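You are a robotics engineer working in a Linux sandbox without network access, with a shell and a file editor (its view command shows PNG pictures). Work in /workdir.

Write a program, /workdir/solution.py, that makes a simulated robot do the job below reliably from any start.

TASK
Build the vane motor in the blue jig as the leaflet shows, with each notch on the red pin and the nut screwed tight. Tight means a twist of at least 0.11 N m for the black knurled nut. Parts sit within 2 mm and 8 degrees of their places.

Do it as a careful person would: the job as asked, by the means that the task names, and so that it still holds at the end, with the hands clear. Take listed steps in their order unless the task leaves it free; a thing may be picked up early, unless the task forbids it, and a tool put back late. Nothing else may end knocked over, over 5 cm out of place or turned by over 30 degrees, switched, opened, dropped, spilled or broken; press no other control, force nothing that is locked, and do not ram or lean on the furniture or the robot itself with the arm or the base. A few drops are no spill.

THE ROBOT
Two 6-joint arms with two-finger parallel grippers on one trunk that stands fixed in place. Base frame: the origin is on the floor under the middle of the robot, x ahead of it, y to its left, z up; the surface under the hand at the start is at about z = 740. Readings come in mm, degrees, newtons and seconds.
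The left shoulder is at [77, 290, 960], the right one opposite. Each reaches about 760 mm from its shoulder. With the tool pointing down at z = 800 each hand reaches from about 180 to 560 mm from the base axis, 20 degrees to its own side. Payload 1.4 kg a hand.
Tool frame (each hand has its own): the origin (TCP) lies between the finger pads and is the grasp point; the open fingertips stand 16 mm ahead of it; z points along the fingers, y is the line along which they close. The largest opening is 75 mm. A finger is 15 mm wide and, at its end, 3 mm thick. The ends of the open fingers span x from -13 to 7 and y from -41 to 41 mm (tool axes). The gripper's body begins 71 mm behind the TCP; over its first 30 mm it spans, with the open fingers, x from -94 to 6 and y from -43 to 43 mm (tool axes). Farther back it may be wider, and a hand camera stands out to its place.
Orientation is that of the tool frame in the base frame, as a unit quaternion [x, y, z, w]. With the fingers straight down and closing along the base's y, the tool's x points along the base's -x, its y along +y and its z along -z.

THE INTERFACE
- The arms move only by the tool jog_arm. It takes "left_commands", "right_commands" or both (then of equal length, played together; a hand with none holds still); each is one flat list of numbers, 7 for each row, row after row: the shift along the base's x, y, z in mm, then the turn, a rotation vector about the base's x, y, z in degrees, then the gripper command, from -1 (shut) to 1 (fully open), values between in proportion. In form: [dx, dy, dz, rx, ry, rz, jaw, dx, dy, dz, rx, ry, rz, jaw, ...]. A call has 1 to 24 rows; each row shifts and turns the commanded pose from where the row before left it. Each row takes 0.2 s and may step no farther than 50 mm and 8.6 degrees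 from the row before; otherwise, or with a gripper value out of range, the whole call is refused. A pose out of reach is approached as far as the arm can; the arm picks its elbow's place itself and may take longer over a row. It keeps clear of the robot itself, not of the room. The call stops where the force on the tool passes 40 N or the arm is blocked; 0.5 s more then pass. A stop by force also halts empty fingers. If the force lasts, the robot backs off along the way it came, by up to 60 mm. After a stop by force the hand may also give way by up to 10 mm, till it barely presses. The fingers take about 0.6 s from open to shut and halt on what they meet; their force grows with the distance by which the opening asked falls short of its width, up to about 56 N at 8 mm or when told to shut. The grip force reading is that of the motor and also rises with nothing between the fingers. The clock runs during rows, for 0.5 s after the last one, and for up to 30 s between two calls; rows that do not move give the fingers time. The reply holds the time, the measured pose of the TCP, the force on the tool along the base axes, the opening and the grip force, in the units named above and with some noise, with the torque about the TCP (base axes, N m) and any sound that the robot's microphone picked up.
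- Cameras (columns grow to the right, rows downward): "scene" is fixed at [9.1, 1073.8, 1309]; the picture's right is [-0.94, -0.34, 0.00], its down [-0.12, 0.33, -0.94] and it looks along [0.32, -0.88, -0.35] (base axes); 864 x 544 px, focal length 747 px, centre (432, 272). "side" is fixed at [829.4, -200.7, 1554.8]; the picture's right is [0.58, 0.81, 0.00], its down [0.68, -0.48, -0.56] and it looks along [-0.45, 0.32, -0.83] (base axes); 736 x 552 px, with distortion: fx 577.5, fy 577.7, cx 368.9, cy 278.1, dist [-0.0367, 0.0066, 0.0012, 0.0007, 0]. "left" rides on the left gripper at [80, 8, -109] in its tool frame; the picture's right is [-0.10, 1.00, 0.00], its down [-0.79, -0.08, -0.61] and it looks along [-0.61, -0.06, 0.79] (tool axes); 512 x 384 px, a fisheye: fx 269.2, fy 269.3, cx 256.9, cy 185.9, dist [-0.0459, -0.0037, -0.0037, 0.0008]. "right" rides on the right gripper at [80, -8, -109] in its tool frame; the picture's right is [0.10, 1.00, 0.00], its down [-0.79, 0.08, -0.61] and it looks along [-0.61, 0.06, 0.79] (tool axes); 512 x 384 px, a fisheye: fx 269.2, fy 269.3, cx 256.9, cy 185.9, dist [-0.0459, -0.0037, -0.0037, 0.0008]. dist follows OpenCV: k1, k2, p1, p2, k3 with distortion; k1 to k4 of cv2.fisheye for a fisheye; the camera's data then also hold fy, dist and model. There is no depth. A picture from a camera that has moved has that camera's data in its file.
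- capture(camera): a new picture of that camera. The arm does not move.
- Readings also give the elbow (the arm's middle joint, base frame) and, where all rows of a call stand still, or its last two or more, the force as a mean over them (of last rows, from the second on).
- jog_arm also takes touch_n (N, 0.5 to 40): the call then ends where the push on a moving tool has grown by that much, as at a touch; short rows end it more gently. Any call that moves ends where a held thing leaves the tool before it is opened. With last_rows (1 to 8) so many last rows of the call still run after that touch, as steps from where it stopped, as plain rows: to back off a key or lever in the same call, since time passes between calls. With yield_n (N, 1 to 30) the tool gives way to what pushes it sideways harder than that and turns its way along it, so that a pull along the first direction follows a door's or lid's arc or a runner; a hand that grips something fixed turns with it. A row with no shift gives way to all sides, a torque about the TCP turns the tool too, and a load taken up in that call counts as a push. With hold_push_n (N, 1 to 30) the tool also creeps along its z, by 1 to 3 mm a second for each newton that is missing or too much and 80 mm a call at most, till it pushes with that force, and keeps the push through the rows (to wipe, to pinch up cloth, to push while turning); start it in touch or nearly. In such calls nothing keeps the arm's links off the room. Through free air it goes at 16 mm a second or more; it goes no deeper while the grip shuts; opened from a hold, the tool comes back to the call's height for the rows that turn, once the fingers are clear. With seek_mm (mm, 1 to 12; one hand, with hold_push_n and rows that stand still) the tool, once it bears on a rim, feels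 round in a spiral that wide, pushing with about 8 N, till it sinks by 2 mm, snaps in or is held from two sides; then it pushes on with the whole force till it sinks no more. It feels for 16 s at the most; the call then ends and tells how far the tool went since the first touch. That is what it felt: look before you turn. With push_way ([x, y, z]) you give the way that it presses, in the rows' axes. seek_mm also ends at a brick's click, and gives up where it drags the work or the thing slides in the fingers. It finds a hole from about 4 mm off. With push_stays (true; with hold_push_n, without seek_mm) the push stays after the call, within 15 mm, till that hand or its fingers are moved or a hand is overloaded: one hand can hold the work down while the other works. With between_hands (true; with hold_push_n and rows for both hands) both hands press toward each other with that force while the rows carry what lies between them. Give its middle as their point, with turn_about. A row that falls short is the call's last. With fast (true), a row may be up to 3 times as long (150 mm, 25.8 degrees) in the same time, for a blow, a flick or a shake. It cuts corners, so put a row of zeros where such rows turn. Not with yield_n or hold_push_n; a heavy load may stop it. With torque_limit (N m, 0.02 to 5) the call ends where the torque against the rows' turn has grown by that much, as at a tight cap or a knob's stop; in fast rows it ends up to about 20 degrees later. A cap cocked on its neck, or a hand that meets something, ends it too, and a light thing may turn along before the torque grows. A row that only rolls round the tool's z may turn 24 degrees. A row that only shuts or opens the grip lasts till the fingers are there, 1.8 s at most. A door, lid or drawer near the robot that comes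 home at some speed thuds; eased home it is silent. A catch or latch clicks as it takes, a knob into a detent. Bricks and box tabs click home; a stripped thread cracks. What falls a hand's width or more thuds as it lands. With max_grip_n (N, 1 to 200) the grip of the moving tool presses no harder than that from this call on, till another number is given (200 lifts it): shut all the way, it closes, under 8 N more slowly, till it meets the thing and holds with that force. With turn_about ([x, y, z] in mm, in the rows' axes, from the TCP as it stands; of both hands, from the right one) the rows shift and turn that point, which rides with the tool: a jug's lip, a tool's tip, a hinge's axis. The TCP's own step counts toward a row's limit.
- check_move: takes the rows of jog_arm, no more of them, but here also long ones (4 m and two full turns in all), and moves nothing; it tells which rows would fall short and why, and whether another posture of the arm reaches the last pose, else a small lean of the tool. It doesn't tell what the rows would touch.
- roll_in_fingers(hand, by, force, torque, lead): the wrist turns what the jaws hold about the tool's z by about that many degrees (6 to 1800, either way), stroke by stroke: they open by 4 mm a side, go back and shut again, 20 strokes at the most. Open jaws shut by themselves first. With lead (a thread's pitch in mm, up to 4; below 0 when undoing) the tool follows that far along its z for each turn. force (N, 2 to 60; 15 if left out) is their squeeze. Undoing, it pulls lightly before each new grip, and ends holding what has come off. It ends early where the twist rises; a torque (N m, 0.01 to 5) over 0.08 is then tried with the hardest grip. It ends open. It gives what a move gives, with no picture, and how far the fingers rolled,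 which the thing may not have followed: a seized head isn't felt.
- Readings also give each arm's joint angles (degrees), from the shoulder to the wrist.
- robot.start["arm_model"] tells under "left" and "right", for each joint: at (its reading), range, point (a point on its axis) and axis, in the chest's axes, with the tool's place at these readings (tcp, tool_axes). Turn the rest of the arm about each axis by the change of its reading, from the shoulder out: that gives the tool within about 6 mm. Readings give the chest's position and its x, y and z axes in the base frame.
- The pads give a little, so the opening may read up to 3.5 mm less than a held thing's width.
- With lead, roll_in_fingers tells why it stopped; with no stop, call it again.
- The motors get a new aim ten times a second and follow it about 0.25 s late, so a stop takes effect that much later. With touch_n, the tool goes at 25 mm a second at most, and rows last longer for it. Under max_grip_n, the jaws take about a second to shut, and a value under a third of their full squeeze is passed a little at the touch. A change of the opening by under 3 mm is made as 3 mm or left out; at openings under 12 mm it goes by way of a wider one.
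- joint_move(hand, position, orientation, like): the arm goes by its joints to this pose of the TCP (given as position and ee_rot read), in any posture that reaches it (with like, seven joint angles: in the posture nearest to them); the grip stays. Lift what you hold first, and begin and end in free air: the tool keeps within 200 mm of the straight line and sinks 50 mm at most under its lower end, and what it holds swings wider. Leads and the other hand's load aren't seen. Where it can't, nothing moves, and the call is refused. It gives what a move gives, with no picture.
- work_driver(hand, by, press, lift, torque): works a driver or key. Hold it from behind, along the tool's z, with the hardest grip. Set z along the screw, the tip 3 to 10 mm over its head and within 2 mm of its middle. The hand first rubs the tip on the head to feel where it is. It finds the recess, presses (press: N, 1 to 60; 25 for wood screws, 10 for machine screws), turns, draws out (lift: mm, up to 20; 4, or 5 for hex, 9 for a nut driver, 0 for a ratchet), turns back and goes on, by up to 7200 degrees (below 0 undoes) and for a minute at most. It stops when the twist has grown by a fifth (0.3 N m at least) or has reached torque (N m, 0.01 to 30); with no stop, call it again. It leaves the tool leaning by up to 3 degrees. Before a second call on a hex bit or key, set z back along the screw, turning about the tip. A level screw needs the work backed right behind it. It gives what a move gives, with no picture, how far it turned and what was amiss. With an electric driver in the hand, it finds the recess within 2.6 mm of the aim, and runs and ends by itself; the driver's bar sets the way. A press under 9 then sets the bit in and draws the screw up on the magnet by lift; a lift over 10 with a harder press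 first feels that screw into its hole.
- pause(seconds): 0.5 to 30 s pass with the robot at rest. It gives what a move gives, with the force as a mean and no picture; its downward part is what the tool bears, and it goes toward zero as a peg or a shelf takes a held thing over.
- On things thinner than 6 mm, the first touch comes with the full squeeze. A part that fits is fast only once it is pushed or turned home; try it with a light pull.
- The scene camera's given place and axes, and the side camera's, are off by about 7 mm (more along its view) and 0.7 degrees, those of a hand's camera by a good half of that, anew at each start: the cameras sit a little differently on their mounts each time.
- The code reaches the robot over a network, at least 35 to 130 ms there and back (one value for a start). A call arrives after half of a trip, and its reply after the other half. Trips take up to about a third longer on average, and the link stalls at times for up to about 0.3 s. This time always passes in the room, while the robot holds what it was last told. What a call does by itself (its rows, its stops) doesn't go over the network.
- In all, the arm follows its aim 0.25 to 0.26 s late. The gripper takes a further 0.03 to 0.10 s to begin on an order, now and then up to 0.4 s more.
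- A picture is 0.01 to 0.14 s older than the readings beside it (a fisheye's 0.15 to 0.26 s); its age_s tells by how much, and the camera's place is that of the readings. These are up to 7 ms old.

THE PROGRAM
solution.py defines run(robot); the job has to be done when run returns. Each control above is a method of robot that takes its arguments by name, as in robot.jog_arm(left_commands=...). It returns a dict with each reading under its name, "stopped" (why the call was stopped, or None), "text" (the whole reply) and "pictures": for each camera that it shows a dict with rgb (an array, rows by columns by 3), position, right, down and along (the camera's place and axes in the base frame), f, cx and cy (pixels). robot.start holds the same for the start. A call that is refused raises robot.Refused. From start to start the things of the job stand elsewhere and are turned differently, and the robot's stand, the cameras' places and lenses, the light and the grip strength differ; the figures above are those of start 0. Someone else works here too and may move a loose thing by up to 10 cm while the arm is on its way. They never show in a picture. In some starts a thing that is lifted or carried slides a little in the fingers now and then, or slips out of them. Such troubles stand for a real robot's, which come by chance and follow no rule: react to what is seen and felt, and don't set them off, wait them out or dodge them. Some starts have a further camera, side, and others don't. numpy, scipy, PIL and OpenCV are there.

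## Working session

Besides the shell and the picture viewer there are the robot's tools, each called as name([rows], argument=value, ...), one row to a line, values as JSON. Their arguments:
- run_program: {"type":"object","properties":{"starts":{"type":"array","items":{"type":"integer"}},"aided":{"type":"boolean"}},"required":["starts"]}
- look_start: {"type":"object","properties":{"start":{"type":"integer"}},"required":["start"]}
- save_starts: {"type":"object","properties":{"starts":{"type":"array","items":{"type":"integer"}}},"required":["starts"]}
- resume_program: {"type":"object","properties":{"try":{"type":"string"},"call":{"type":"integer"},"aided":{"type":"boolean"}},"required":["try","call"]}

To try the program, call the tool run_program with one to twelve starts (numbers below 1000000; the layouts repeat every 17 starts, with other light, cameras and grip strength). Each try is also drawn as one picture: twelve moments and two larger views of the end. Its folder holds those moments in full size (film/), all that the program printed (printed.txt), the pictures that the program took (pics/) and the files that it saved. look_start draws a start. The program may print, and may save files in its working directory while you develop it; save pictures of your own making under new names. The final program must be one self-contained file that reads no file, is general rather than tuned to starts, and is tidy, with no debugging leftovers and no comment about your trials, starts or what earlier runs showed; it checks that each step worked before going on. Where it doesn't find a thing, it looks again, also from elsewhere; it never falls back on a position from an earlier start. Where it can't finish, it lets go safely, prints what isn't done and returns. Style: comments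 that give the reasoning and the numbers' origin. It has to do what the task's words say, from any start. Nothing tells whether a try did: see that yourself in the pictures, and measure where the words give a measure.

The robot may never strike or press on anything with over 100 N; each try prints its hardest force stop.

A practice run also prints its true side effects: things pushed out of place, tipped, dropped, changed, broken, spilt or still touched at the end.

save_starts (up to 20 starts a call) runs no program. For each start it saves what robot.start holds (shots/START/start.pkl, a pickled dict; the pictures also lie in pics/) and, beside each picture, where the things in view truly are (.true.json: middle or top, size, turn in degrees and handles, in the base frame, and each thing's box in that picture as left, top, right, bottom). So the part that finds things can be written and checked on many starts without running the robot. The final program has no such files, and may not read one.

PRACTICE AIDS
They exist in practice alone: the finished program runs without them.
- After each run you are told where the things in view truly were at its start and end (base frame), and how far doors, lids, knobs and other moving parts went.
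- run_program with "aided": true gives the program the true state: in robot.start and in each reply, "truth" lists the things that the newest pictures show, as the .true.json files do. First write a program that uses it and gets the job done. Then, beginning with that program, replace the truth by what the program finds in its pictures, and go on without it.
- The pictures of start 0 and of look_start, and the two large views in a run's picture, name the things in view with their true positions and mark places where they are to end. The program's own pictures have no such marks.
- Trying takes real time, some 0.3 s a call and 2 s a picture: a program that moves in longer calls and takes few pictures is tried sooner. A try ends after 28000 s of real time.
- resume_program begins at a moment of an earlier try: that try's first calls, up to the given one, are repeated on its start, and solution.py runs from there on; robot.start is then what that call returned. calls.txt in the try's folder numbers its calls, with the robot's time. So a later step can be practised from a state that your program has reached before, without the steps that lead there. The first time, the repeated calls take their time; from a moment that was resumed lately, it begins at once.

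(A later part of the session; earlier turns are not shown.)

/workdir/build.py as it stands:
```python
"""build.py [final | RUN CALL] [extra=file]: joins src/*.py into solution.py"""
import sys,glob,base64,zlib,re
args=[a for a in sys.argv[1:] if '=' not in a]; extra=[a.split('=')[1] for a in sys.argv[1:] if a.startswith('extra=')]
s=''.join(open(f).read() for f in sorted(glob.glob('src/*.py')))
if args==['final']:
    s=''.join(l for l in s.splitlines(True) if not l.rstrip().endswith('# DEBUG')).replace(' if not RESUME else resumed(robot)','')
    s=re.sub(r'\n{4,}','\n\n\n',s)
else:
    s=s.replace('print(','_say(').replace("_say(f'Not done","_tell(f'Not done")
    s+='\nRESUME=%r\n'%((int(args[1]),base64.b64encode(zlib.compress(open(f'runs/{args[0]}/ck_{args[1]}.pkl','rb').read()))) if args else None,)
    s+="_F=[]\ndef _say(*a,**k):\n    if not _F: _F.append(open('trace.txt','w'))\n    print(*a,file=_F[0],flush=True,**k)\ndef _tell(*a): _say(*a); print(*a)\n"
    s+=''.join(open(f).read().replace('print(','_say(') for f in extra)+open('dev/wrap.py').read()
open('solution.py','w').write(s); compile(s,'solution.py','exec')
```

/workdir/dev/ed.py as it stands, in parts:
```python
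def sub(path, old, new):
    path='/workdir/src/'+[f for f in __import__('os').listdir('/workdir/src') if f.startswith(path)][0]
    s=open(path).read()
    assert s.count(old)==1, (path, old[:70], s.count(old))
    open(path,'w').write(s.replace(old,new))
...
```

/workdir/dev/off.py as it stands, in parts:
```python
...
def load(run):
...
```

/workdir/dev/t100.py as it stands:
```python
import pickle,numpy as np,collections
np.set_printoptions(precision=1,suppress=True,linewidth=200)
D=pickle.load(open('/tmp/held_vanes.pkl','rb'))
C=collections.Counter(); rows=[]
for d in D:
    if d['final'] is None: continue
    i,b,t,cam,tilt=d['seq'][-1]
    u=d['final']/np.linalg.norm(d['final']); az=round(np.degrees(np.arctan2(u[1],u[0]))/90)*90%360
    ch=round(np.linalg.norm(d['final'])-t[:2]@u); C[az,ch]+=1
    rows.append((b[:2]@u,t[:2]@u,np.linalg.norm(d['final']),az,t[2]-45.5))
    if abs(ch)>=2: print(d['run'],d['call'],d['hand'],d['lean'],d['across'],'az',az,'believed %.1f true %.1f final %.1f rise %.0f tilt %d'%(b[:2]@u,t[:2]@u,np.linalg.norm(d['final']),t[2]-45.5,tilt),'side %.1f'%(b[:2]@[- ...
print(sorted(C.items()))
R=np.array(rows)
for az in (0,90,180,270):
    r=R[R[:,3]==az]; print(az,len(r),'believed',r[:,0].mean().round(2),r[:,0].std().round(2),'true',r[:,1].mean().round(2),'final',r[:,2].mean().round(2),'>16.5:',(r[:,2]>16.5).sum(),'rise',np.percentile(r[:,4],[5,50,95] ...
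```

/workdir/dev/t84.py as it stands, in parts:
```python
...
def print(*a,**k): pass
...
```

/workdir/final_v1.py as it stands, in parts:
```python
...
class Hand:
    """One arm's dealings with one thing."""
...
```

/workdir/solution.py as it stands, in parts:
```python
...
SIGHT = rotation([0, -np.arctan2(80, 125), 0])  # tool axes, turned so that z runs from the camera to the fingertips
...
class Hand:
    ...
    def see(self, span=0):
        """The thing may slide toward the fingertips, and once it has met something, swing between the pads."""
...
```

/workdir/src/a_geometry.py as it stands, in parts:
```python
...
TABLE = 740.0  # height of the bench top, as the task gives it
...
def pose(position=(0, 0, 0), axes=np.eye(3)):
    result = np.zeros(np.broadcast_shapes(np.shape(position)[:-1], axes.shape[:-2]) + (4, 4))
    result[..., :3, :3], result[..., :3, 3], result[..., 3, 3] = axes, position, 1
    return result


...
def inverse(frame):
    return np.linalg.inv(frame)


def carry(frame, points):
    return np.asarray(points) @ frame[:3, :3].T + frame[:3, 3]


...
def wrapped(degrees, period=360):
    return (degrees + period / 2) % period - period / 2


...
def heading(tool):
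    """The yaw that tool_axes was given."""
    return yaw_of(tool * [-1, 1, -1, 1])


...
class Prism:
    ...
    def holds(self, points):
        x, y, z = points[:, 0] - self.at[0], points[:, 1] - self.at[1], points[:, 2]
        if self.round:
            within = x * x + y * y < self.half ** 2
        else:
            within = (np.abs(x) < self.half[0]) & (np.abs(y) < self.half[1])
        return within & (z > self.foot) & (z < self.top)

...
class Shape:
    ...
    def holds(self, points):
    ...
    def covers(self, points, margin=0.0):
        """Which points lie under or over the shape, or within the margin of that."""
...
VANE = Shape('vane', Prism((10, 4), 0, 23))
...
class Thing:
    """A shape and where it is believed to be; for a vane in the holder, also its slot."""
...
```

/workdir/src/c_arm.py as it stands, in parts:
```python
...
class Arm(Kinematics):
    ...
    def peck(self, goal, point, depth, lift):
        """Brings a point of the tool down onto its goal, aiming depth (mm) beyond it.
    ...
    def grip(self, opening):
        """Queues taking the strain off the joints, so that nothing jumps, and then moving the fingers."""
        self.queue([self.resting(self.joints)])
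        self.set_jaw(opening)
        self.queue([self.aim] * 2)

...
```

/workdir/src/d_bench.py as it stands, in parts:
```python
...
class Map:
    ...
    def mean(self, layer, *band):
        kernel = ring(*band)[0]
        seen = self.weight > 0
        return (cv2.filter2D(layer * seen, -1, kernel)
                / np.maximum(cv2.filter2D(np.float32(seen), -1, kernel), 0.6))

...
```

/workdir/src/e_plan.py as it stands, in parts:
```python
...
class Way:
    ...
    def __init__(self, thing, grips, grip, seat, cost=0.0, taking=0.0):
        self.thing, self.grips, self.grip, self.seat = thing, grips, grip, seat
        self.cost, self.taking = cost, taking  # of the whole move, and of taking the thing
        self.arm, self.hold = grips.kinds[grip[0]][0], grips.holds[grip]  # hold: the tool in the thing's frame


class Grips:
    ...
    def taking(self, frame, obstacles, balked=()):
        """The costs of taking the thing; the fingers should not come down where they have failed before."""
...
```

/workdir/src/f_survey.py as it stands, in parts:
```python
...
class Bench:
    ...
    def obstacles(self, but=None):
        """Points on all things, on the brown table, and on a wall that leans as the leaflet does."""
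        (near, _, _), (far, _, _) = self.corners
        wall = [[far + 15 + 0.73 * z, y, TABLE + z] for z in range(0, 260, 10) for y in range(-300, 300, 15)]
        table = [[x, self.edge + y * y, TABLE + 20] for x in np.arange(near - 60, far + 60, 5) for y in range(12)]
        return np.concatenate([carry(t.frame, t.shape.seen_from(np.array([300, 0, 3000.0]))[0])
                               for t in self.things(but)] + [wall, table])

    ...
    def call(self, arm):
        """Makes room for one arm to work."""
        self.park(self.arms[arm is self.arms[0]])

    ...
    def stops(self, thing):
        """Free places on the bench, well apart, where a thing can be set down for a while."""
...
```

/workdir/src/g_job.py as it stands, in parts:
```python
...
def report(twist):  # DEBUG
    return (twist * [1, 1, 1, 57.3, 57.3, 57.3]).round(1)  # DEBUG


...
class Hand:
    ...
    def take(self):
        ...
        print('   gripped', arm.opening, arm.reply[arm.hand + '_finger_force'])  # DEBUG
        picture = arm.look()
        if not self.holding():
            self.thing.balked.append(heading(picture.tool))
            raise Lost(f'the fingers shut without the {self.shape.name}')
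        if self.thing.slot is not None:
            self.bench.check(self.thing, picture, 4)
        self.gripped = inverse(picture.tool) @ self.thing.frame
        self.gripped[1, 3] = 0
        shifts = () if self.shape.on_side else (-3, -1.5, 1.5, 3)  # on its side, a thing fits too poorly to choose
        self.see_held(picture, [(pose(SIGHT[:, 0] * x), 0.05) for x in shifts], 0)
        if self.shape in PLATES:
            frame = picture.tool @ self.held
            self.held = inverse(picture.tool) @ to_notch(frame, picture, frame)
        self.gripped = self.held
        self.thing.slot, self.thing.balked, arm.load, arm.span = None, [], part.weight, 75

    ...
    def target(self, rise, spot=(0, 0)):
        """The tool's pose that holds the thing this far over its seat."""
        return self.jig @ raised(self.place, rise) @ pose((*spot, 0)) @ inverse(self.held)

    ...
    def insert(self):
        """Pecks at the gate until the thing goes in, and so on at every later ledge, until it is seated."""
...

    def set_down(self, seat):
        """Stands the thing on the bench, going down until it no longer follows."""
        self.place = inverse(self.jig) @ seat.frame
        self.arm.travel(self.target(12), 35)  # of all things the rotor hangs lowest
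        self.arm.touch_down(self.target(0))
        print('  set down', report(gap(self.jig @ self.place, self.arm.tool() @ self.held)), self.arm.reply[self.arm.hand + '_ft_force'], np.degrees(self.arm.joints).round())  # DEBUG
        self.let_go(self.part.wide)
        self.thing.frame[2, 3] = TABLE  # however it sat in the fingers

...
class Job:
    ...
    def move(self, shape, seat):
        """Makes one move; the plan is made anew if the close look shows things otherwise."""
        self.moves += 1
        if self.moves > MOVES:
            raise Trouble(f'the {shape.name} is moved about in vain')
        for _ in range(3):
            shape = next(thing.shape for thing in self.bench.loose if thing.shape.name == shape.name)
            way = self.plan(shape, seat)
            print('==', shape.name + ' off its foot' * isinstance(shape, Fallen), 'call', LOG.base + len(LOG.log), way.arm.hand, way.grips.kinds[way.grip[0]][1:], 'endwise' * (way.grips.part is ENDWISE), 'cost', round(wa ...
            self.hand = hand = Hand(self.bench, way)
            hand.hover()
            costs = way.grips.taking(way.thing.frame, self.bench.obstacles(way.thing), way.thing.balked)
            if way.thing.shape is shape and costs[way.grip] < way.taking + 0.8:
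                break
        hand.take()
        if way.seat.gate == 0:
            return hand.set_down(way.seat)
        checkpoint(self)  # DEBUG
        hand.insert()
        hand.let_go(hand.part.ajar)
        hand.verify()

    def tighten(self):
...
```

```bash
cd /workdir && cat > dev/t102.py <<'E'
import pickle,numpy as np,re
np.set_printoptions(precision=2,suppress=True,linewidth=200)
D=pickle.load(open('/tmp/held_vanes.pkl','rb'))
n=0
for d in D:
    T=open('runs/'+d['run']+'/trace.txt').read()
    b=T.split('== vane call %d '%d['call'])[1].split('\n== ')[0]
    if 'check holder' in b.split('gripped')[0]: continue
    e=[]
    for i,bb,t,cam,tilt in d['seq']:
        u=cam[:2]-bb[:2]; u/=np.linalg.norm(u); t=t+[0,0.3,0]; e.append([(t-bb)[:2]@u,(t-bb)[:2]@[-u[1],u[0]],(t-bb)[2]])
    print(d['run'],d['call'],d['hand'],d['lean'],d['across'],np.mean(e,0),len(e),d['final'], re.findall(r'check vane.*z (\S+)',b))
print(len({d['run'] for d in D}))
E
python3 dev/t102.py; sed -n '/^def locate/,/^def all_yaws/p' src/f_survey.py;  sed -n '/def check_round/,$p' src/f_survey.py
```

```text
73
def locate(shape, guess, picture, span, yaws=(0,), blockers=()):
    """Fits a thing that stands on the bench within span of the guess, turned by about one of the yaws."""
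    def fits(guesses):
        return [Fit(shape, frame, [picture], ON_BENCH, blockers=blockers) for frame in guesses]

    step = max(1.2, np.linalg.norm(picture.camera[:3, 3] - guess[:3, 3]) / 130)
    # A notch is too small to be sought before the rim is found; the cylinder's bore is off-centre, though.
    fit = max(fits(search(shape, guess, picture, span, step, yaws[::15] if shape is CYLINDER else yaws)[:3]),
              key=lambda fit: fit.support)
    if shape.name == 'holder':  # its long edges hold a fit even where the ends have caught wrongly
        return max(fits(fit.frame @ pose((x, 0, 0)) for x in (0, -3.5, 3.5)), key=lambda fit: fit.support)
    if shape is CYLINDER and len(yaws) > 1:
        return max(fits(search(shape, fit.frame, picture, 2, 1, yaws, 400)[:5]),
                   key=lambda fit: fit.support + 0.15 * fit.support_of(NOTCH))
    if shape.on_side and shape is not PROPPED:  # where nothing tells which way round it lies, the guess stands
        def sign(fit):
            return 5 * streaks(fit.frame, picture) if shape is FALLEN else fit.support + fit.support_of(BOSS)
        for f in fits(fit.frame @ upright(0, 0, 0, yaw) for yaw in (0, 180) if span in (10, 16)): print('   ends', round(yaw_of(f.frame)), round(f.support, 2), round(sign(f), 2))  # DEBUG
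        return max(fits(fit.frame @ upright(0, 0, 0, yaw) for yaw in (0, 180)),
                   key=lambda fit: sign(fit) + 0.08 * fit.frame[:3, 0] @ guess[:3, 0])
    if shape in PLATES:
        fit.frame = to_notch(fit.frame, picture, guess)
    return fit


def all_yaws(shape):
    def check_round(self, thing, picture):
        """Like check, from higher up; the neighbours are fitted too, so that the fingers can avoid them."""
        for other in self.loose:
            near = apart(other.frame, thing.frame) < 70 + other.shape.radius
            if near and other is not thing and other.slot is None and (other is not self.holder or thing.slot is None):
                self.check(other, picture, 14)
        return self.check(thing, picture, 16, True)

    def seek(self, thing):
        """Looks for a thing that has been moved: first round its last place, then all over the bench."""
        thing = thing if thing.slot is None else self.holder
        arms = sorted(self.arms, key=lambda arm: -arm.side * thing.frame[1, 3])
        pictures = []
        for views, arm in itertools.product((None, OVERVIEWS, FURTHER_VIEWS), arms):
            poses = [own_pose(arm, *view) for view in views] if views else self.views_of(arm, thing.frame, 3)
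            pictures += self.tour(arm, poses)
            found = pictures and self.spot(thing.shape, pictures, views is FURTHER_VIEWS and arm is arms[1], thing)
            if found:
                thing.shape, thing.strayed = found.shape, True
                self.update(thing, found.frame)
                self.edge = max(self.edge, carry(thing.frame, thing.shape.points)[:, 1].max())
                return self.widen([thing])
        raise Trouble(f'the {thing.shape.name} is not in sight')

    def stops(self, thing):
        """Free places on the bench, well apart, where a thing can be set down for a while."""
        places = GRID[::8, ::8].reshape(-1, 3)
        places = places[((places > self.corners[0] + 10) & (places < self.corners[1] - 10))[:, :2].all(1)]
        places = places[(places[:, 0] > BEAM_X + 65) & (places[:, 1] < self.edge - thing.shape.radius - 20)]
        for other in self.things(thing):
            places = places[~other.shape.covers(carry(inverse(other.frame), places), min(thing.shape.radius + 20, 49))]
        # Both arms reach best about 350 mm ahead of the robot, midway between them.
        chosen = []
        for place in sorted(places, key=lambda place: np.hypot(place[0] - 350, place[1] / 2)):
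            if len(chosen) < 8 and all(np.linalg.norm(place - other) > 60 for other in chosen):
                chosen.append(place)
        return [upright(*place[:2], TABLE, yaw) for place in chosen
                for yaw in ((0, 45, 90, 135) if thing.shape is VANE or isinstance(thing.shape, Fallen) else (0,))]
```

```bash
cd /workdir && sed -i "s/    if 'check holder' in b.split('gripped')\[0\]: continue/    if 'check vane' not in b: continue/" dev/t102.py && python3 dev/t102.py; grep -c "== vane call.* 740\.\]" runs/0[345]*/trace.txt | grep -v ":0"; grep -l "vane off its foot" runs/0[345]*/trace.txt
```

```text
032_start201 226 left 0 3.0 [ 0.75 -0.05  2.68] 7 [-1. 16.] ['741.0', '741.2']
034_start222 230 left 8 6.0 [0.96 0.14 1.83] 3 [  0. -14.] ['739.7', '740.2']
045_start239 249 left 8 6.0 [ 1.41 -0.61  3.4 ] 3 [14.  0.] ['739.8', '739.7']
047_start252 182 left 24 -5.0 [3.27 0.07 3.18] 3 [-18.   0.] ['740.3', '740.5']
050_start273 230 left 0 3.0 [-0.52 -0.32  3.15] 3 [-1. 15.] ['739.9', '740.1']
73
runs/032_start201/trace.txt:1
runs/034_start222/trace.txt:1
runs/045_start239/trace.txt:2
runs/047_start252/trace.txt:1
runs/047_start255/trace.txt:1
runs/050_start273/trace.txt:1
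runs/048_start255/trace.txt
runs/049_start255/trace.txt
```

```bash
cd /workdir && python3 - <<'E'
import re,glob,numpy as np,collections
G=collections.defaultdict(list);H=collections.defaultdict(list)
for f in sorted(glob.glob('runs/0[345]*/trace.txt')):
    for b in open(f).read().split('\n== ')[1:]:
        m=re.match(r'([a-z ]+) call \d+ (\w+) \((\S+),',b)
        if not m: continue
        for l in re.findall(r'level (\S+)',b): G[m[2],m[1]].append(float(l))
        z=re.findall(r'check (\w[a-z ]*?) \d+ .* z (\S+)',b.split('   jig')[0])
        if z and z[-1][0]!='vane' and abs(float(z[-1][1])-740)<12: H[m[2],z[-1][0]].append(float(z[-1][1]))
for D in (G,H):
    for k in sorted(D): print(k,len(D[k]),np.mean(D[k]).round(1),np.std(D[k]).round(1))
    print()
E
grep -A22 "== vane call 182" runs/047_start252/trace.txt | cut -c1-200; grep -B22 "== vane call 182" runs/047_start252/trace.txt | cut -c1-200
```

```text
('left', 'bearing') 128 741.8 2.1
('left', 'nut') 52 741.9 1.9
('left', 'nut off its foot') 2 739.8 0.6
('left', 'vane off its foot') 1 741.7 0.0
('right', 'bearing') 41 739.1 0.7
('right', 'nut') 39 739.7 2.5
('right', 'nut off its foot') 2 740.8 0.1
('right', 'vane off its foot') 1 741.6 0.0

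('left', 'bearing') 157 740.0 1.9
('left', 'cylinder') 86 741.1 1.5
('left', 'holder') 207 742.7 1.1
('left', 'lower plate') 84 740.3 1.2
('left', 'nut') 66 741.3 1.9
('left', 'rotor') 81 740.9 1.3
('left', 'upper plate') 122 740.0 1.6
('right', 'bearing') 41 737.4 0.9
('right', 'cylinder') 22 741.5 1.2
('right', 'holder') 112 739.6 1.1
('right', 'lower plate') 7 741.6 1.3
('right', 'nut') 48 739.9 2.0
('right', 'rotor') 53 739.5 1.7
('right', 'upper plate') 33 741.0 2.7

== vane call 182 left (24, -5)  cost 4.3 at [351.   5.] to [489. 145. 774.] yaws [0, -1]
   check holder 374 0.93 [ 1.3 -6.5  3.7 -0.5 -0.1 -0.8] z 741.6 notch 0.73
   check vane 53 0.91 [  1.1  -7.1   0.    0.    0.1 171.3] z 740.3 notch 0.0
   check vane 36 0.78 [ 1.4  0.2  0.2 -0.1  0.   6.4] z 740.5 notch 0.0
   at [ 0.9 -1.1  1.8] [-0.3 -0.1  0. ]
   gripped 3.0 54.9
   jig 541 0.87 [-0.6  0.2  0.7  0.1  0.   0.2] tilt 0.15
   rotor 123 0.88 [ 0.   0.7 -0.  -0.   0.   0. ]
   jig 542 0.91 [ 0.4  0.1 -0.1 -0.  -0.1  0. ] tilt 0.15
   rotor 96 0.9 [ 0.  -0.1 -0.   0.   0.  -0.5]
  over 23.3 [-0.6 -0.1 30.   0.1  0.2  0.6] [0. 0.]  
  peck [ 0.5 -0.3 21.  -0.4 -0.5 -0.3] [-0.5, 0.3, 1.8]
  lower [-0.5  0.4 17.8  0.1  0.2  0.1] [0.4, 0.1, 0.7]
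   jig 533 0.9 [-0.3 -0.5  0.4  0.  -0.1  0.2] tilt 0.2
   rotor 62 0.9 [-0.  -0.  -0.   0.   0.   0.1]
   jig 543 0.91 [ 0.2  0.  -0.3 -0.2  0.  -0.3] tilt 0.09
   rotor 141 0.81 [ 0.1 -0.1  0.   0.   0.   0. ]
  placed 15 1.0 [0. 0. 0. 0. 0. 0.] [([482.0, 150.0, 785.0], -3.0, 0), ([515.0, 150.0, 785.0], -1.0, 0), ([500.0, 136.0, 785.0], -90.0, 0)]
== vane call 200 left (24, -3)  cost 5.8 at [527. -12.] to [505. 160. 774.] yaws [-75, -92]
   check holder 427 0.96 [ 0.4 -0.3  1.3  0.4  0.3 -0.1] z 742.9 notch 0.91
   drift 0.4 44
   check holder 428 0.94 [ 0.5  0.6 -0.   0.2  0.1  0.1] z 742.9 notch 0.91
   at [-1.1 -1.5 -0.5] [ 0.1  0.4 -0.1]
   check holder 485 0.95 [ 0.4 -0.5  0.5  0.1 -0.1  0.1] z 744.0 notch 0.91
   jig 417 0.87 [ 0.5 -0.1  1.2 -0.1  0.1 -0. ] tilt 0.21
   rotor 178 0.85 [ 0.   0.5  0.  -0.  -0.  -0.3]
   jig 405 0.9 [-0.   0.2  0.   0.1  0.  -0. ] tilt 0.15
   rotor 178 0.78 [-0.   0.1 -0.1  0.  -0.   0.1]
  over 23.3 [-0.5 -0.5 28.5  0.3  0.2  0.1] [0. 0.]  
  peck [-0.1  0.4 19.1  0.3 -0.5 -0.1] [-1.4, 0.8, 1.0]
   jig 377 0.86 [ 0.2 -0.4  0.2 -0.  -0.  -0. ] tilt 0.12
   rotor 166 0.87 [-0.1 -0.  -0.   0.  -0.   0.3]
   jig 397 0.88 [-0.2 -0.6  0.3 -0.   0.1 -0.1] tilt 0.2
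   rotor 170 0.84 [ 0.  -0.  -0.1  0.   0.  -0.2]
  placed 0 0.0 [0. 0. 0. 0. 0. 0.] [([515.0, 150.0, 785.0], -1.0, 0), ([500.0, 136.0, 785.0], -90.0, 0)]
   jig 542 0.83 [-0.2 -0.8 -0.9 -0.4  0.3 -0.2] tilt 0.69
   rotor 141 0.86 [ 0.  -0.6  0.   0.1 -0.  -0.1]
  placed 15 1.0 [0. 0. 0. 0. 0. 0.] [([515.0, 150.0, 785.0], -1.0, 0), ([500.0, 136.0, 785.0], -90.0, 0)]
== vane call 168 right (0, 3)  cost 4.6 at [495. -21.] to [352.   4. 740.] yaws [-75, 0]
   check holder 462 0.95 [-2.   6.7 -6.8  0.6  0.5  0.7] z 737.2 notch 0.91
   check holder 472 0.94 [-0.4  0.7  0.1  0.6  0.4 -0. ] z 737.4 notch 0.91
   at [ 0.4 -0.6  1.9] [0.1 0.2 0. ]
   gripped 3.0 54.9
   check holder 447 0.94 [ 0.4 -0.4  0.5  0.6  0.4 -0. ] z 737.9 notch 0.91
  set down [-0.9  0.7  0.3  0.1  0.3 -0. ] [-0.3, 0.0, 6.2] [42. 52. 77. 51. 88. 38.]
== vane call 182 left (24, -5)  cost 4.3 at [351.   5.] to [489. 145. 774.] yaws [0, -1]
```

```bash
cd /workdir
cat dev/ed.py; grep -n "taking(" src/*.py; grep -n "\.small" src/*.py; cat dev/mk.sh
```

```text
def sub(path, old, new):
    path='/workdir/src/'+[f for f in __import__('os').listdir('/workdir/src') if f.startswith(path)][0]
    s=open(path).read()
    assert s.count(old)==1, (path, old[:70], s.count(old))
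    open(path,'w').write(s.replace(old,new))
def between(path, first, last, new):
    """replaces from `first` up to (not including) `last`"""
    path='/workdir/src/'+[f for f in __import__('os').listdir('/workdir/src') if f.startswith(path)][0]
    s=open(path).read(); assert s.count(first)==1,(first,s.count(first)); a=s.index(first); b=s.index(last,a+1) if last else len(s)
    open(path,'w').write(s[:a]+new+s[b:])
src/e_plan.py:116:    def taking(self, frame, obstacles, balked=()):
src/e_plan.py:130:                costs += self.taking(seat.frame @ inverse(self.shape.swung), obstacles)
src/g_job.py:251:        tables = [(grips.taking(stop, obstacles)[self.way.grip[0]], stop) for stop in self.bench.stops(self.thing)]
src/g_job.py:425:        taking = [grips.taking(thing.frame, bench.obstacles(thing), thing.balked) for thing in things]
src/g_job.py:448:        taking = [option.taking(thing.frame, obstacles, thing.balked) for option in options]
src/g_job.py:451:                stopping = [option.taking(stop, obstacles) for option in options]
src/g_job.py:469:            costs = way.grips.taking(way.thing.frame, self.bench.obstacles(way.thing), way.thing.balked)
src/e_plan.py:15:        self.small = 4 < width < 30 and top < 30  # too small for its size in a picture to tell its distance
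src/e_plan.py:121:        lowest = -self.part.tips * (low and self.part.small)  # the fingers feel for the bench beside it
src/g_job.py:101:        if part.small and self.thing.frame[2, 3] < TABLE + 10:
#!/bin/bash
# mk.sh "args1" "args2" ...
export OMP_NUM_THREADS=1 OPENBLAS_NUM_THREADS=1
i=0; for a in "$@"; do i=$((i+1)); echo "timeout 560 python3 -u /workdir/dev/mock.py $a > /tmp/m$i.txt 2>&1"; done | xargs -P2 -I{} bash -c "{}"
i=0; for a in "$@"; do i=$((i+1)); echo "#### $a"; grep -A40 Traceback /tmp/m$i.txt | grep -v MOCK | tail -7; grep -E '^==|MOCK|Not done|^!!' /tmp/m$i.txt | cut -c1-${W:-60} | sed 's/ call 1//; s/ at \[.*//' ; done
```

```bash
cd /workdir && python3 - <<'E'
import sys; sys.path.insert(0,'dev')
from ed import sub
sub('e','''        self.small = 4 < width < 30 and top < 30  # too small for its size in a picture to tell its distance
''','''
    def needs_feeling(self, thing):
        """Whether the thing stands on the bare bench, too small for its size in a picture to tell its distance."""
        return max(self.width, self.top) < 30 and thing.slot is None and thing.frame[2, 3] < TABLE + 10
''')
sub('e','''    def taking(self, frame, obstacles, balked=()):
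        """The costs of taking the thing; the fingers should not come down where they have failed before."""
        local = carry(inverse(frame), obstacles)
        covered = (self.shape.covers(local, -1) & (local[:, 2] > self.shape.high[2] + 3)).any()
        low = frame[2, 3] < TABLE + 10
        lowest = -self.part.tips * (low and self.part.small)  # the fingers feel for the bench beside it
        again = sum(np.abs(wrapped(heading(frame @ self.holds) - yaw, 180)) < 30 for yaw in balked)
''','''    def taking(self, thing, obstacles):
        """The costs of taking the thing; the fingers should not come down where they have failed before."""
        frame, local = thing.frame, carry(inverse(thing.frame), obstacles)
        covered = (self.shape.covers(local, -1) & (local[:, 2] > self.shape.high[2] + 3)).any()
        low = frame[2, 3] < TABLE + 10
        lowest = -self.part.tips * self.part.needs_feeling(thing)  # the fingers feel for the bench beside it
        again = sum(np.abs(wrapped(heading(frame @ self.holds) - yaw, 180)) < 30 for yaw in thing.balked)
''')
sub('e','costs += self.taking(seat.frame @ inverse(self.shape.swung), obstacles)','costs += self.taking(Thing(self.shape, seat.frame @ inverse(self.shape.swung)), obstacles)')
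sub('e','''        self.arm, self.hold = grips.kinds[grip[0]][0], grips.holds[grip]  # hold: the tool in the thing's frame
''','''        self.arm, self.lean, _ = grips.kinds[grip[0]]
        self.hold = grips.holds[grip]  # the tool in the thing's frame
''')
sub('g','''        tables = [(grips.taking(stop, obstacles)[self.way.grip[0]], stop) for stop in self.bench.stops(self.thing)]
''','''        tables = [(grips.taking(Thing(self.shape, stop), obstacles)[self.way.grip[0]], stop)
                  for stop in self.bench.stops(self.thing)]
''')
sub('g','grips.taking(thing.frame, bench.obstacles(thing), thing.balked) for','grips.taking(thing, bench.obstacles(thing)) for')
sub('g','option.taking(thing.frame, obstacles, thing.balked) for','option.taking(thing, obstacles) for')
sub('g','option.taking(stop, obstacles) for','option.taking(Thing(thing.shape, stop), obstacles) for')
sub('g','way.grips.taking(way.thing.frame, self.bench.obstacles(way.thing), way.thing.balked)','way.grips.taking(way.thing, self.bench.obstacles(way.thing))')
sub('g','if part.small and self.thing.frame[2, 3] < TABLE + 10:','if part.needs_feeling(self.thing):')
sub('g','''        self.gripped[1, 3] = 0
''','''        if self.shape is VANE:  # measured: a slanting look puts it too far off, by 1 mm at a lean of 30 degrees
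            self.gripped = pose(SIGHT[:, 2] * -self.way.lean / 30) @ self.gripped
        self.gripped[1, 3] = 0
''')
sub('g','''    def set_down(self, seat):
''','''    def true_up(self):
        """Taps a vane back along its slot: the shoulder's arc carries it up to 3 mm that way as it goes in."""
        for _ in range(4):
            miss = self.miss()
            print('  true', report(miss))  # DEBUG
            if abs(miss[0]) < 0.6 and miss[2] < self.seat.loose + 1:
                return
            self.arm.peck(self.target(min(miss[2], self.seat.aim + 1)), self.held[:3, 3], 0, False)
            self.see()

    def set_down(self, seat):
''')
sub('g','''        hand.insert()
''','''        hand.insert()
        if shape is VANE:
            hand.true_up()
''')
E
python3 build.py && python3 dev/lint.py 2>&1 | tail -5; W=70 dev/mk.sh "14" "0 slip=vane"
```

```text
2228 reducer_override undefined? {'copyreg'}
2233 persistent_load unused {'s'}
1327 sign undefined? {'picture', 'shape'}
2216 g undefined? {'name', 's', 'f'}
long lines [591, 784, 840, 849, 932, 1114, 1329, 1461, 1554, 1574, 1688, 1773, 1778, 1785, 1845, 1884, 1913, 1918, 1960, 1979, 1998, 2107, 2213, 2219, 2222, 2230, 2246]
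#### 14
== bearing left (8, 1.6666666666666665)  cost 0.7
== lower plate left (0, 1.0)  cost 0.4
== rotor left (0, 1.0)  cost 0.1
== cylinder left (0, 1.0)  cost 0.1
== vane left (8, 6)  cost 2.3
== vane left (16, 6)  cost 3.1
== vane left (24, -5)  cost 4.3
== vane left (24, 6)  cost 6.5
== upper plate left (8, 1.6666666666666665)  cost 0.9
== bearing left (24, 3.0)  cost 2.3
== nut right (0, 1.0)  cost 4.0
== nut left (0, 1.0)  cost 0.1
== spanner left (8, 1.6666666666666665) cost 0 sweep 200
MOCK calls 396 clock 625 cpu 145 screw 2303 [('bearing', [0.0, 0.0, 63
#### 0 slip=vane
== bearing left (0, 1.0)  cost 0.1
== lower plate left (8, 1.6666666666666665)  cost 0.9
== rotor left (0, 1.0)  cost 0.1
== cylinder left (0, 1.0)  cost 0.1
== vane left (16, 6)  cost 3.2
MOCK slipped [455.55 -61.49 750.7 ]
!! the vane is not in the fingers
== vane left (-8, 3)  cost 4.0
== vane right (36, -3)  cost 5.2
== vane right (36, -5)  cost 5.3
== vane right (36, -5)  cost 13.1
!! the vane is not where it was
Not done: fit the vane, fit the upper plate, fit the bearing, fit the 
MOCK calls 284 clock 420 cpu 174 screw 0 [('lower plate', [0.0, 0.0, 2
```

```bash
cd /workdir && grep -n -B3 -A28 "MOCK slipped" /tmp/m2.txt | cut -c1-170; tail -32 /tmp/m2.txt | cut -c1-170; grep -n -A8 "slip" dev/mock.py | cut -c1-220 | head -30
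```

```text
137-   at [-0.  -0.1  1.5] [ 0. -0.  0.]
138-   gripped 2.7 56
139-   check holder 504 0.97 [-0.   0.   0.1  0.2 -0.1  0. ] z 739.8 notch 0.9
140:MOCK slipped [455.55 -61.49 750.7 ]
141-Trying again, because the vane is not in the fingers.
142-!! the vane is not in the fingers
143-     vane [494.5 181. ] 0.5 [(0.0, 40), (0.0, 0)]  0.0
144-     vane [491.5 190. ] 0.49 [(0.67, 109), (0.0, 170)]  0.32
145-     vane [ 488.5 -141.5] 0.35 [(0.45, 81), (0.56, 140)]  0.35
146-    fallen vane [ 515.5 -156.5] 0.24 [(0.11, -70), (0.31, 30)] [0.1  0.14] -0.84
147-    fallen vane [ 494.5 -158. ] 0.22 [(0.39, -6), (0.25, 30)] [0.39 0.1 ] -0.08
148-    fallen vane [ 509.5 -134. ] 0.19 [(0.48, 30), (0.53, 9)] [0.24 0.22] -0.53
149-     vane [ 487. -140.] 0.47 [(0.52, 79), (0.48, 119)]  0.47
150-     vane [548.5 137.5] 0.44 [(0.52, 130), (0.0, 10)]  0.21
151-     vane [ 478. -140.] 0.39 [(0.0, 60), (0.43, 21)]  0.11
152-    fallen vane [ 514. -158.] 0.28 [(0.63, -80), (0.5, 80)] [0.13 0.54] 0.36
153-    fallen vane [ 494.5 -158. ] 0.21 [(0.48, -22), (0.39, -6)] [0.41 0.37] -0.02
154-    fallen vane [ 517.  -138.5] 0.17 [(0.34, -41), (0.33, -64)] [0.4  0.46] 0.12
155-     vane [ 487.  -141.5] 0.57 [(0.48, 79), (0.53, 129)]  0.58
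156-     vane [ 487. -155.] 0.48 [(0.53, 102), (0.71, 30)]  0.6
157-     vane [ 494.5 -137. ] 0.37 [(0.59, 71), (0.51, 142)]  0.42
158-    fallen vane [ 517.  -153.5] 0.27 [(0.5, -84), (0.26, 51)] [0.4  0.38] -0.06
159-    fallen vane [ 497.5 -159.5] 0.23 [(0.35, -13), (0.33, 49)] [0.4  0.26] -0.07
160-    fallen vane [ 509.5 -134. ] 0.18 [(0.48, 30), (0.53, -20)] [0.35 0.49] 0.22
161-== vane call 1 left (-8, 3)  cost 4.0 at [480. -49.] to [504. 108. 774.] yaws [77, 89]
162-   check holder 456 0.95 [ 0.1  0.6 -0.3 -0.4  0.2  0. ] z 739.4 notch 0.91
163-   check holder 507 0.94 [-0.1  0.   0.3 -0.4  0.2 -0. ] z 739.8 notch 0.91
164-   at [ 0.7 -0.3  1.4] [ 0.1 -0.1 -0. ]
165-   gripped 2.7 56
166-   check holder 487 0.96 [ 0.1 -0.  -0.1 -0.3  0.1 -0. ] z 739.7 notch 0.91
167-   jig 397 0.89 [ 0.2  0.4 -0.  -0.1 -0.   0. ] tilt 0.07
168-   rotor 181 0.91 [-0.  -0.2 -0.2 -0.   0.   0. ]
     vane [ 517.  -162.5] 0.29 [(0.52, 30), (0.55, 20)]  0.32
     vane [ 499. -134.] 0.29 [(0.61, 69), (0.54, 161)]  0.37
     vane [ 502.  -162.5] 0.29 [(0.53, 42), (0.51, 20)]  0.31
    fallen vane [ 515.5 -140. ] 0.26 [(0.31, -42), (0.56, -77)] [0.49 0.47] 0.21
    fallen vane [ 496.  -135.5] 0.23 [(0.3, 21), (0.69, 31)] [0.51 0.36] 0.26
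    fallen vane [ 511.  -159.5] 0.22 [(0.45, 41), (0.23, 47)] [0.49 0.23] 0.2
     vane [ 493. -137.] 0.42 [(0.61, 70), (0.55, 142)]  0.51
     vane [545.5 142. ] 0.38 [(0.0, 170), (0.0, 0)]  -0.12
     vane [580.  188.5] 0.31 [(0.62, 60), (0.5, 81)]  0.37
    fallen vane [ 515.5 -155. ] 0.26 [(0.21, 54), (0.48, 18)] [0.29 0.52] 0.29
    fallen vane [ 496.  -159.5] 0.23 [(0.0, -50), (0.32, -9)] [0.15 0.43] 0.04
    fallen vane [ 511.  -135.5] 0.21 [(0.13, -18), (0.6, 42)] [0.36 0.52] 0.31
     vane [ 491.5 -138.5] 0.5 [(0.66, 78), (0.41, 109)]  0.53
     vane [ 487. -152.] 0.36 [(0.61, 121), (0.45, 81)]  0.39
     vane [ 484. -143.] 0.32 [(0.6, 80), (0.58, 149)]  0.41
    fallen vane [ 517. -143.] 0.27 [(0.48, -53), (0.53, -77)] [0.41 0.46] 0.13
    fallen vane [ 508. -161.] 0.24 [(0.46, 18), (0.34, -3)] [0.49 0.47] 0.2
    fallen vane [ 499. -134.] 0.16 [(0.32, 21), (0.6, 9)] [0.59 0.5 ] 0.51
     vane [ 491.5 -138.5] 0.49 [(0.66, 78), (0.41, 109)]  0.52
     vane [ 487. -152.] 0.34 [(0.61, 121), (0.45, 81)]  0.37
     vane [ 499. -134.] 0.33 [(0.61, 69), (0.57, 151)]  0.42
    fallen vane [ 517. -143.] 0.27 [(0.48, -53), (0.53, -77)] [0.41 0.46] 0.13
    fallen vane [ 508. -161.] 0.23 [(0.46, 18), (0.34, -3)] [0.49 0.47] 0.2
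    fallen vane [550. 106.] 0.18 [(0.55, -11), (0.64, -10)] [0.24 0.15] -0.55
     vane [ 491.5 -140. ] 0.5 [(0.7, 78), (0.55, 130)]  0.63
     vane [ 484. -149.] 0.4 [(0.42, 111), (0.48, 171)]  0.35
     vane [ 488.5 -156.5] 0.34 [(0.32, 59), (0.68, 142)]  0.33
    fallen vane [ 517. -143.] 0.27 [(0.48, -53), (0.53, -77)] [0.41 0.46] 0.13
    fallen vane [ 508. -161.] 0.23 [(0.46, 18), (0.34, -3)] [0.49 0.47] 0.2
    fallen vane [ 499. -134.] 0.16 [(0.32, 21), (0.6, 9)] [0.59 0.5 ] 0.51
Not done: fit the vane, fit the upper plate, fit the bearing, fit the nut, tighten the nut. Stopped because no arm can bring the vane to the jig.
MOCK calls 284 clock 420 cpu 174 screw 0 [('lower plate', [0.0, 0.0, 24.0]), ('bearing', [0.0, 0.0, 21.0]), ('cylinder', [0.0, 0.0, 34.0]), ('rotor', [0.0, 0.0, 8.0]), ('
1:"""python3 dev/mock.py LAYOUT [key=value...]: flow test on a rough stand-in. slip=shape:when  move=shape  from=file.pkl"""
2-exec(open('/workdir/dev/off.py').read())
3-import traceback,copy,os
4-opt=dict(a.split('=') for a in sys.argv[2:]); L=int(sys.argv[1]); rng=np.random.default_rng(int(opt.get('seed',0)))
5-COL={JIG:(40,90,200),BEARING:(200,200,200),LOWER_PLATE:(200,160,70),UPPER_PLATE:(200,160,70),CYLINDER:(50,50,55),ROTOR:(170,170,175),VANE:(90,30,20),NUT:(25,25,28),HOLDER:(235,235,230)}
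6-def spans(p,o,d):
7-    with np.errstate(all='ignore'):
8-        a,b=(p.foot-o[2])/d[:,2],(p.top-o[2])/d[:,2]; T=[a,b]; q=o[:2]-p.at
9-        if p.round:
--
68:            if opt.get('slip')==key and key not in s.fired and t.frame[2,3]>790: s.fired.add(key); s.drop(a,15); print('MOCK slipped',t.frame[:3,3]); a.open=0
69-        elif w<a.open:
70-            for t in s.things:
71-                G=inverse(T)@t.frame
72-                if t.shape in PARTS:
73-                    p=PARTS[t.shape]; m=carry(G,[0,0,min(p.top,p.tips+2)])
74-                    if abs(m[0])<10 and abs(m[1])<a.open/2-p.width/2+2 and 0<m[2]<18.5 and w<p.width<a.open+2:
75-                        G[1,3]=0; a.held=t,G; w=p.width-1.3; t.c=None; break
76-            a.open=w
```

```bash
cd /workdir && grep -n "  true\|  peck\|== vane" /tmp/m1.txt | cut -c1-150 | head -30
```

```text
57:  peck [ 0.6 -0.1 -0.8  0.6 -0.1  0.1] [0, 0, 0]
76:  peck [ 0.2 -0.2 35.   1.3 -0.4 -0.1] [0, 0, 0]
98:  peck [ 0.1 -0.  18.1  0.8 -0.4  0. ] [0, 0, 0]
116:  peck [-0.4  0.1 24.9  1.  -0.5 -0. ] [0, 0, 0]
123:== vane call 1 left (8, 6)  cost 2.3 at [431. -38.] to [515. 129. 774.] yaws [-75, -91]
134:  peck [-0.1  0.1 16.8  0.7 -0.4  0.1] [0, 0, 0]
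137:  true [ 0.  -0.1 16.9  0.7 -0.4 -0. ]
144:== vane call 1 left (16, 6)  cost 3.1 at [463. -29.] to [515. 158. 774.] yaws [-75, 89]
155:  peck [ 0.1  0.2 16.9 -0.8  0.1  0. ] [0, 0, 0]
158:  true [ 0.1  0.1 16.6 -0.8  0.   0.1]
165:== vane call 1 left (24, -5)  cost 4.3 at [496. -20.] to [500. 144. 774.] yaws [-75, -1]
176:  peck [-0.   0.  17.3 -0.2 -0.8  0.1] [0, 0, 0]
179:  true [-0.1  0.  17.3 -0.2 -0.7 -0. ]
183:== vane call 1 left (24, 6)  cost 6.5 at [528. -11.] to [529. 144. 774.] yaws [-75, -1]
194:  peck [ 0.1  0.  17.2 -0.3 -0.6 -0. ] [0, 0, 0]
197:  true [ 0.  -0.  17.1 -0.3 -0.8 -0. ]
218:  peck [-0.1  0.   4.5  1.3 -0.6 -0. ] [0, 0, 0]
235:  peck [ 0.8 -0.  -0.4 -1.1  0.2  0. ] [0, 0, 0]
260:  peck [-0.4 -0.1  0.4  0.6  0.  -0. ] [0, 0, 0]
```

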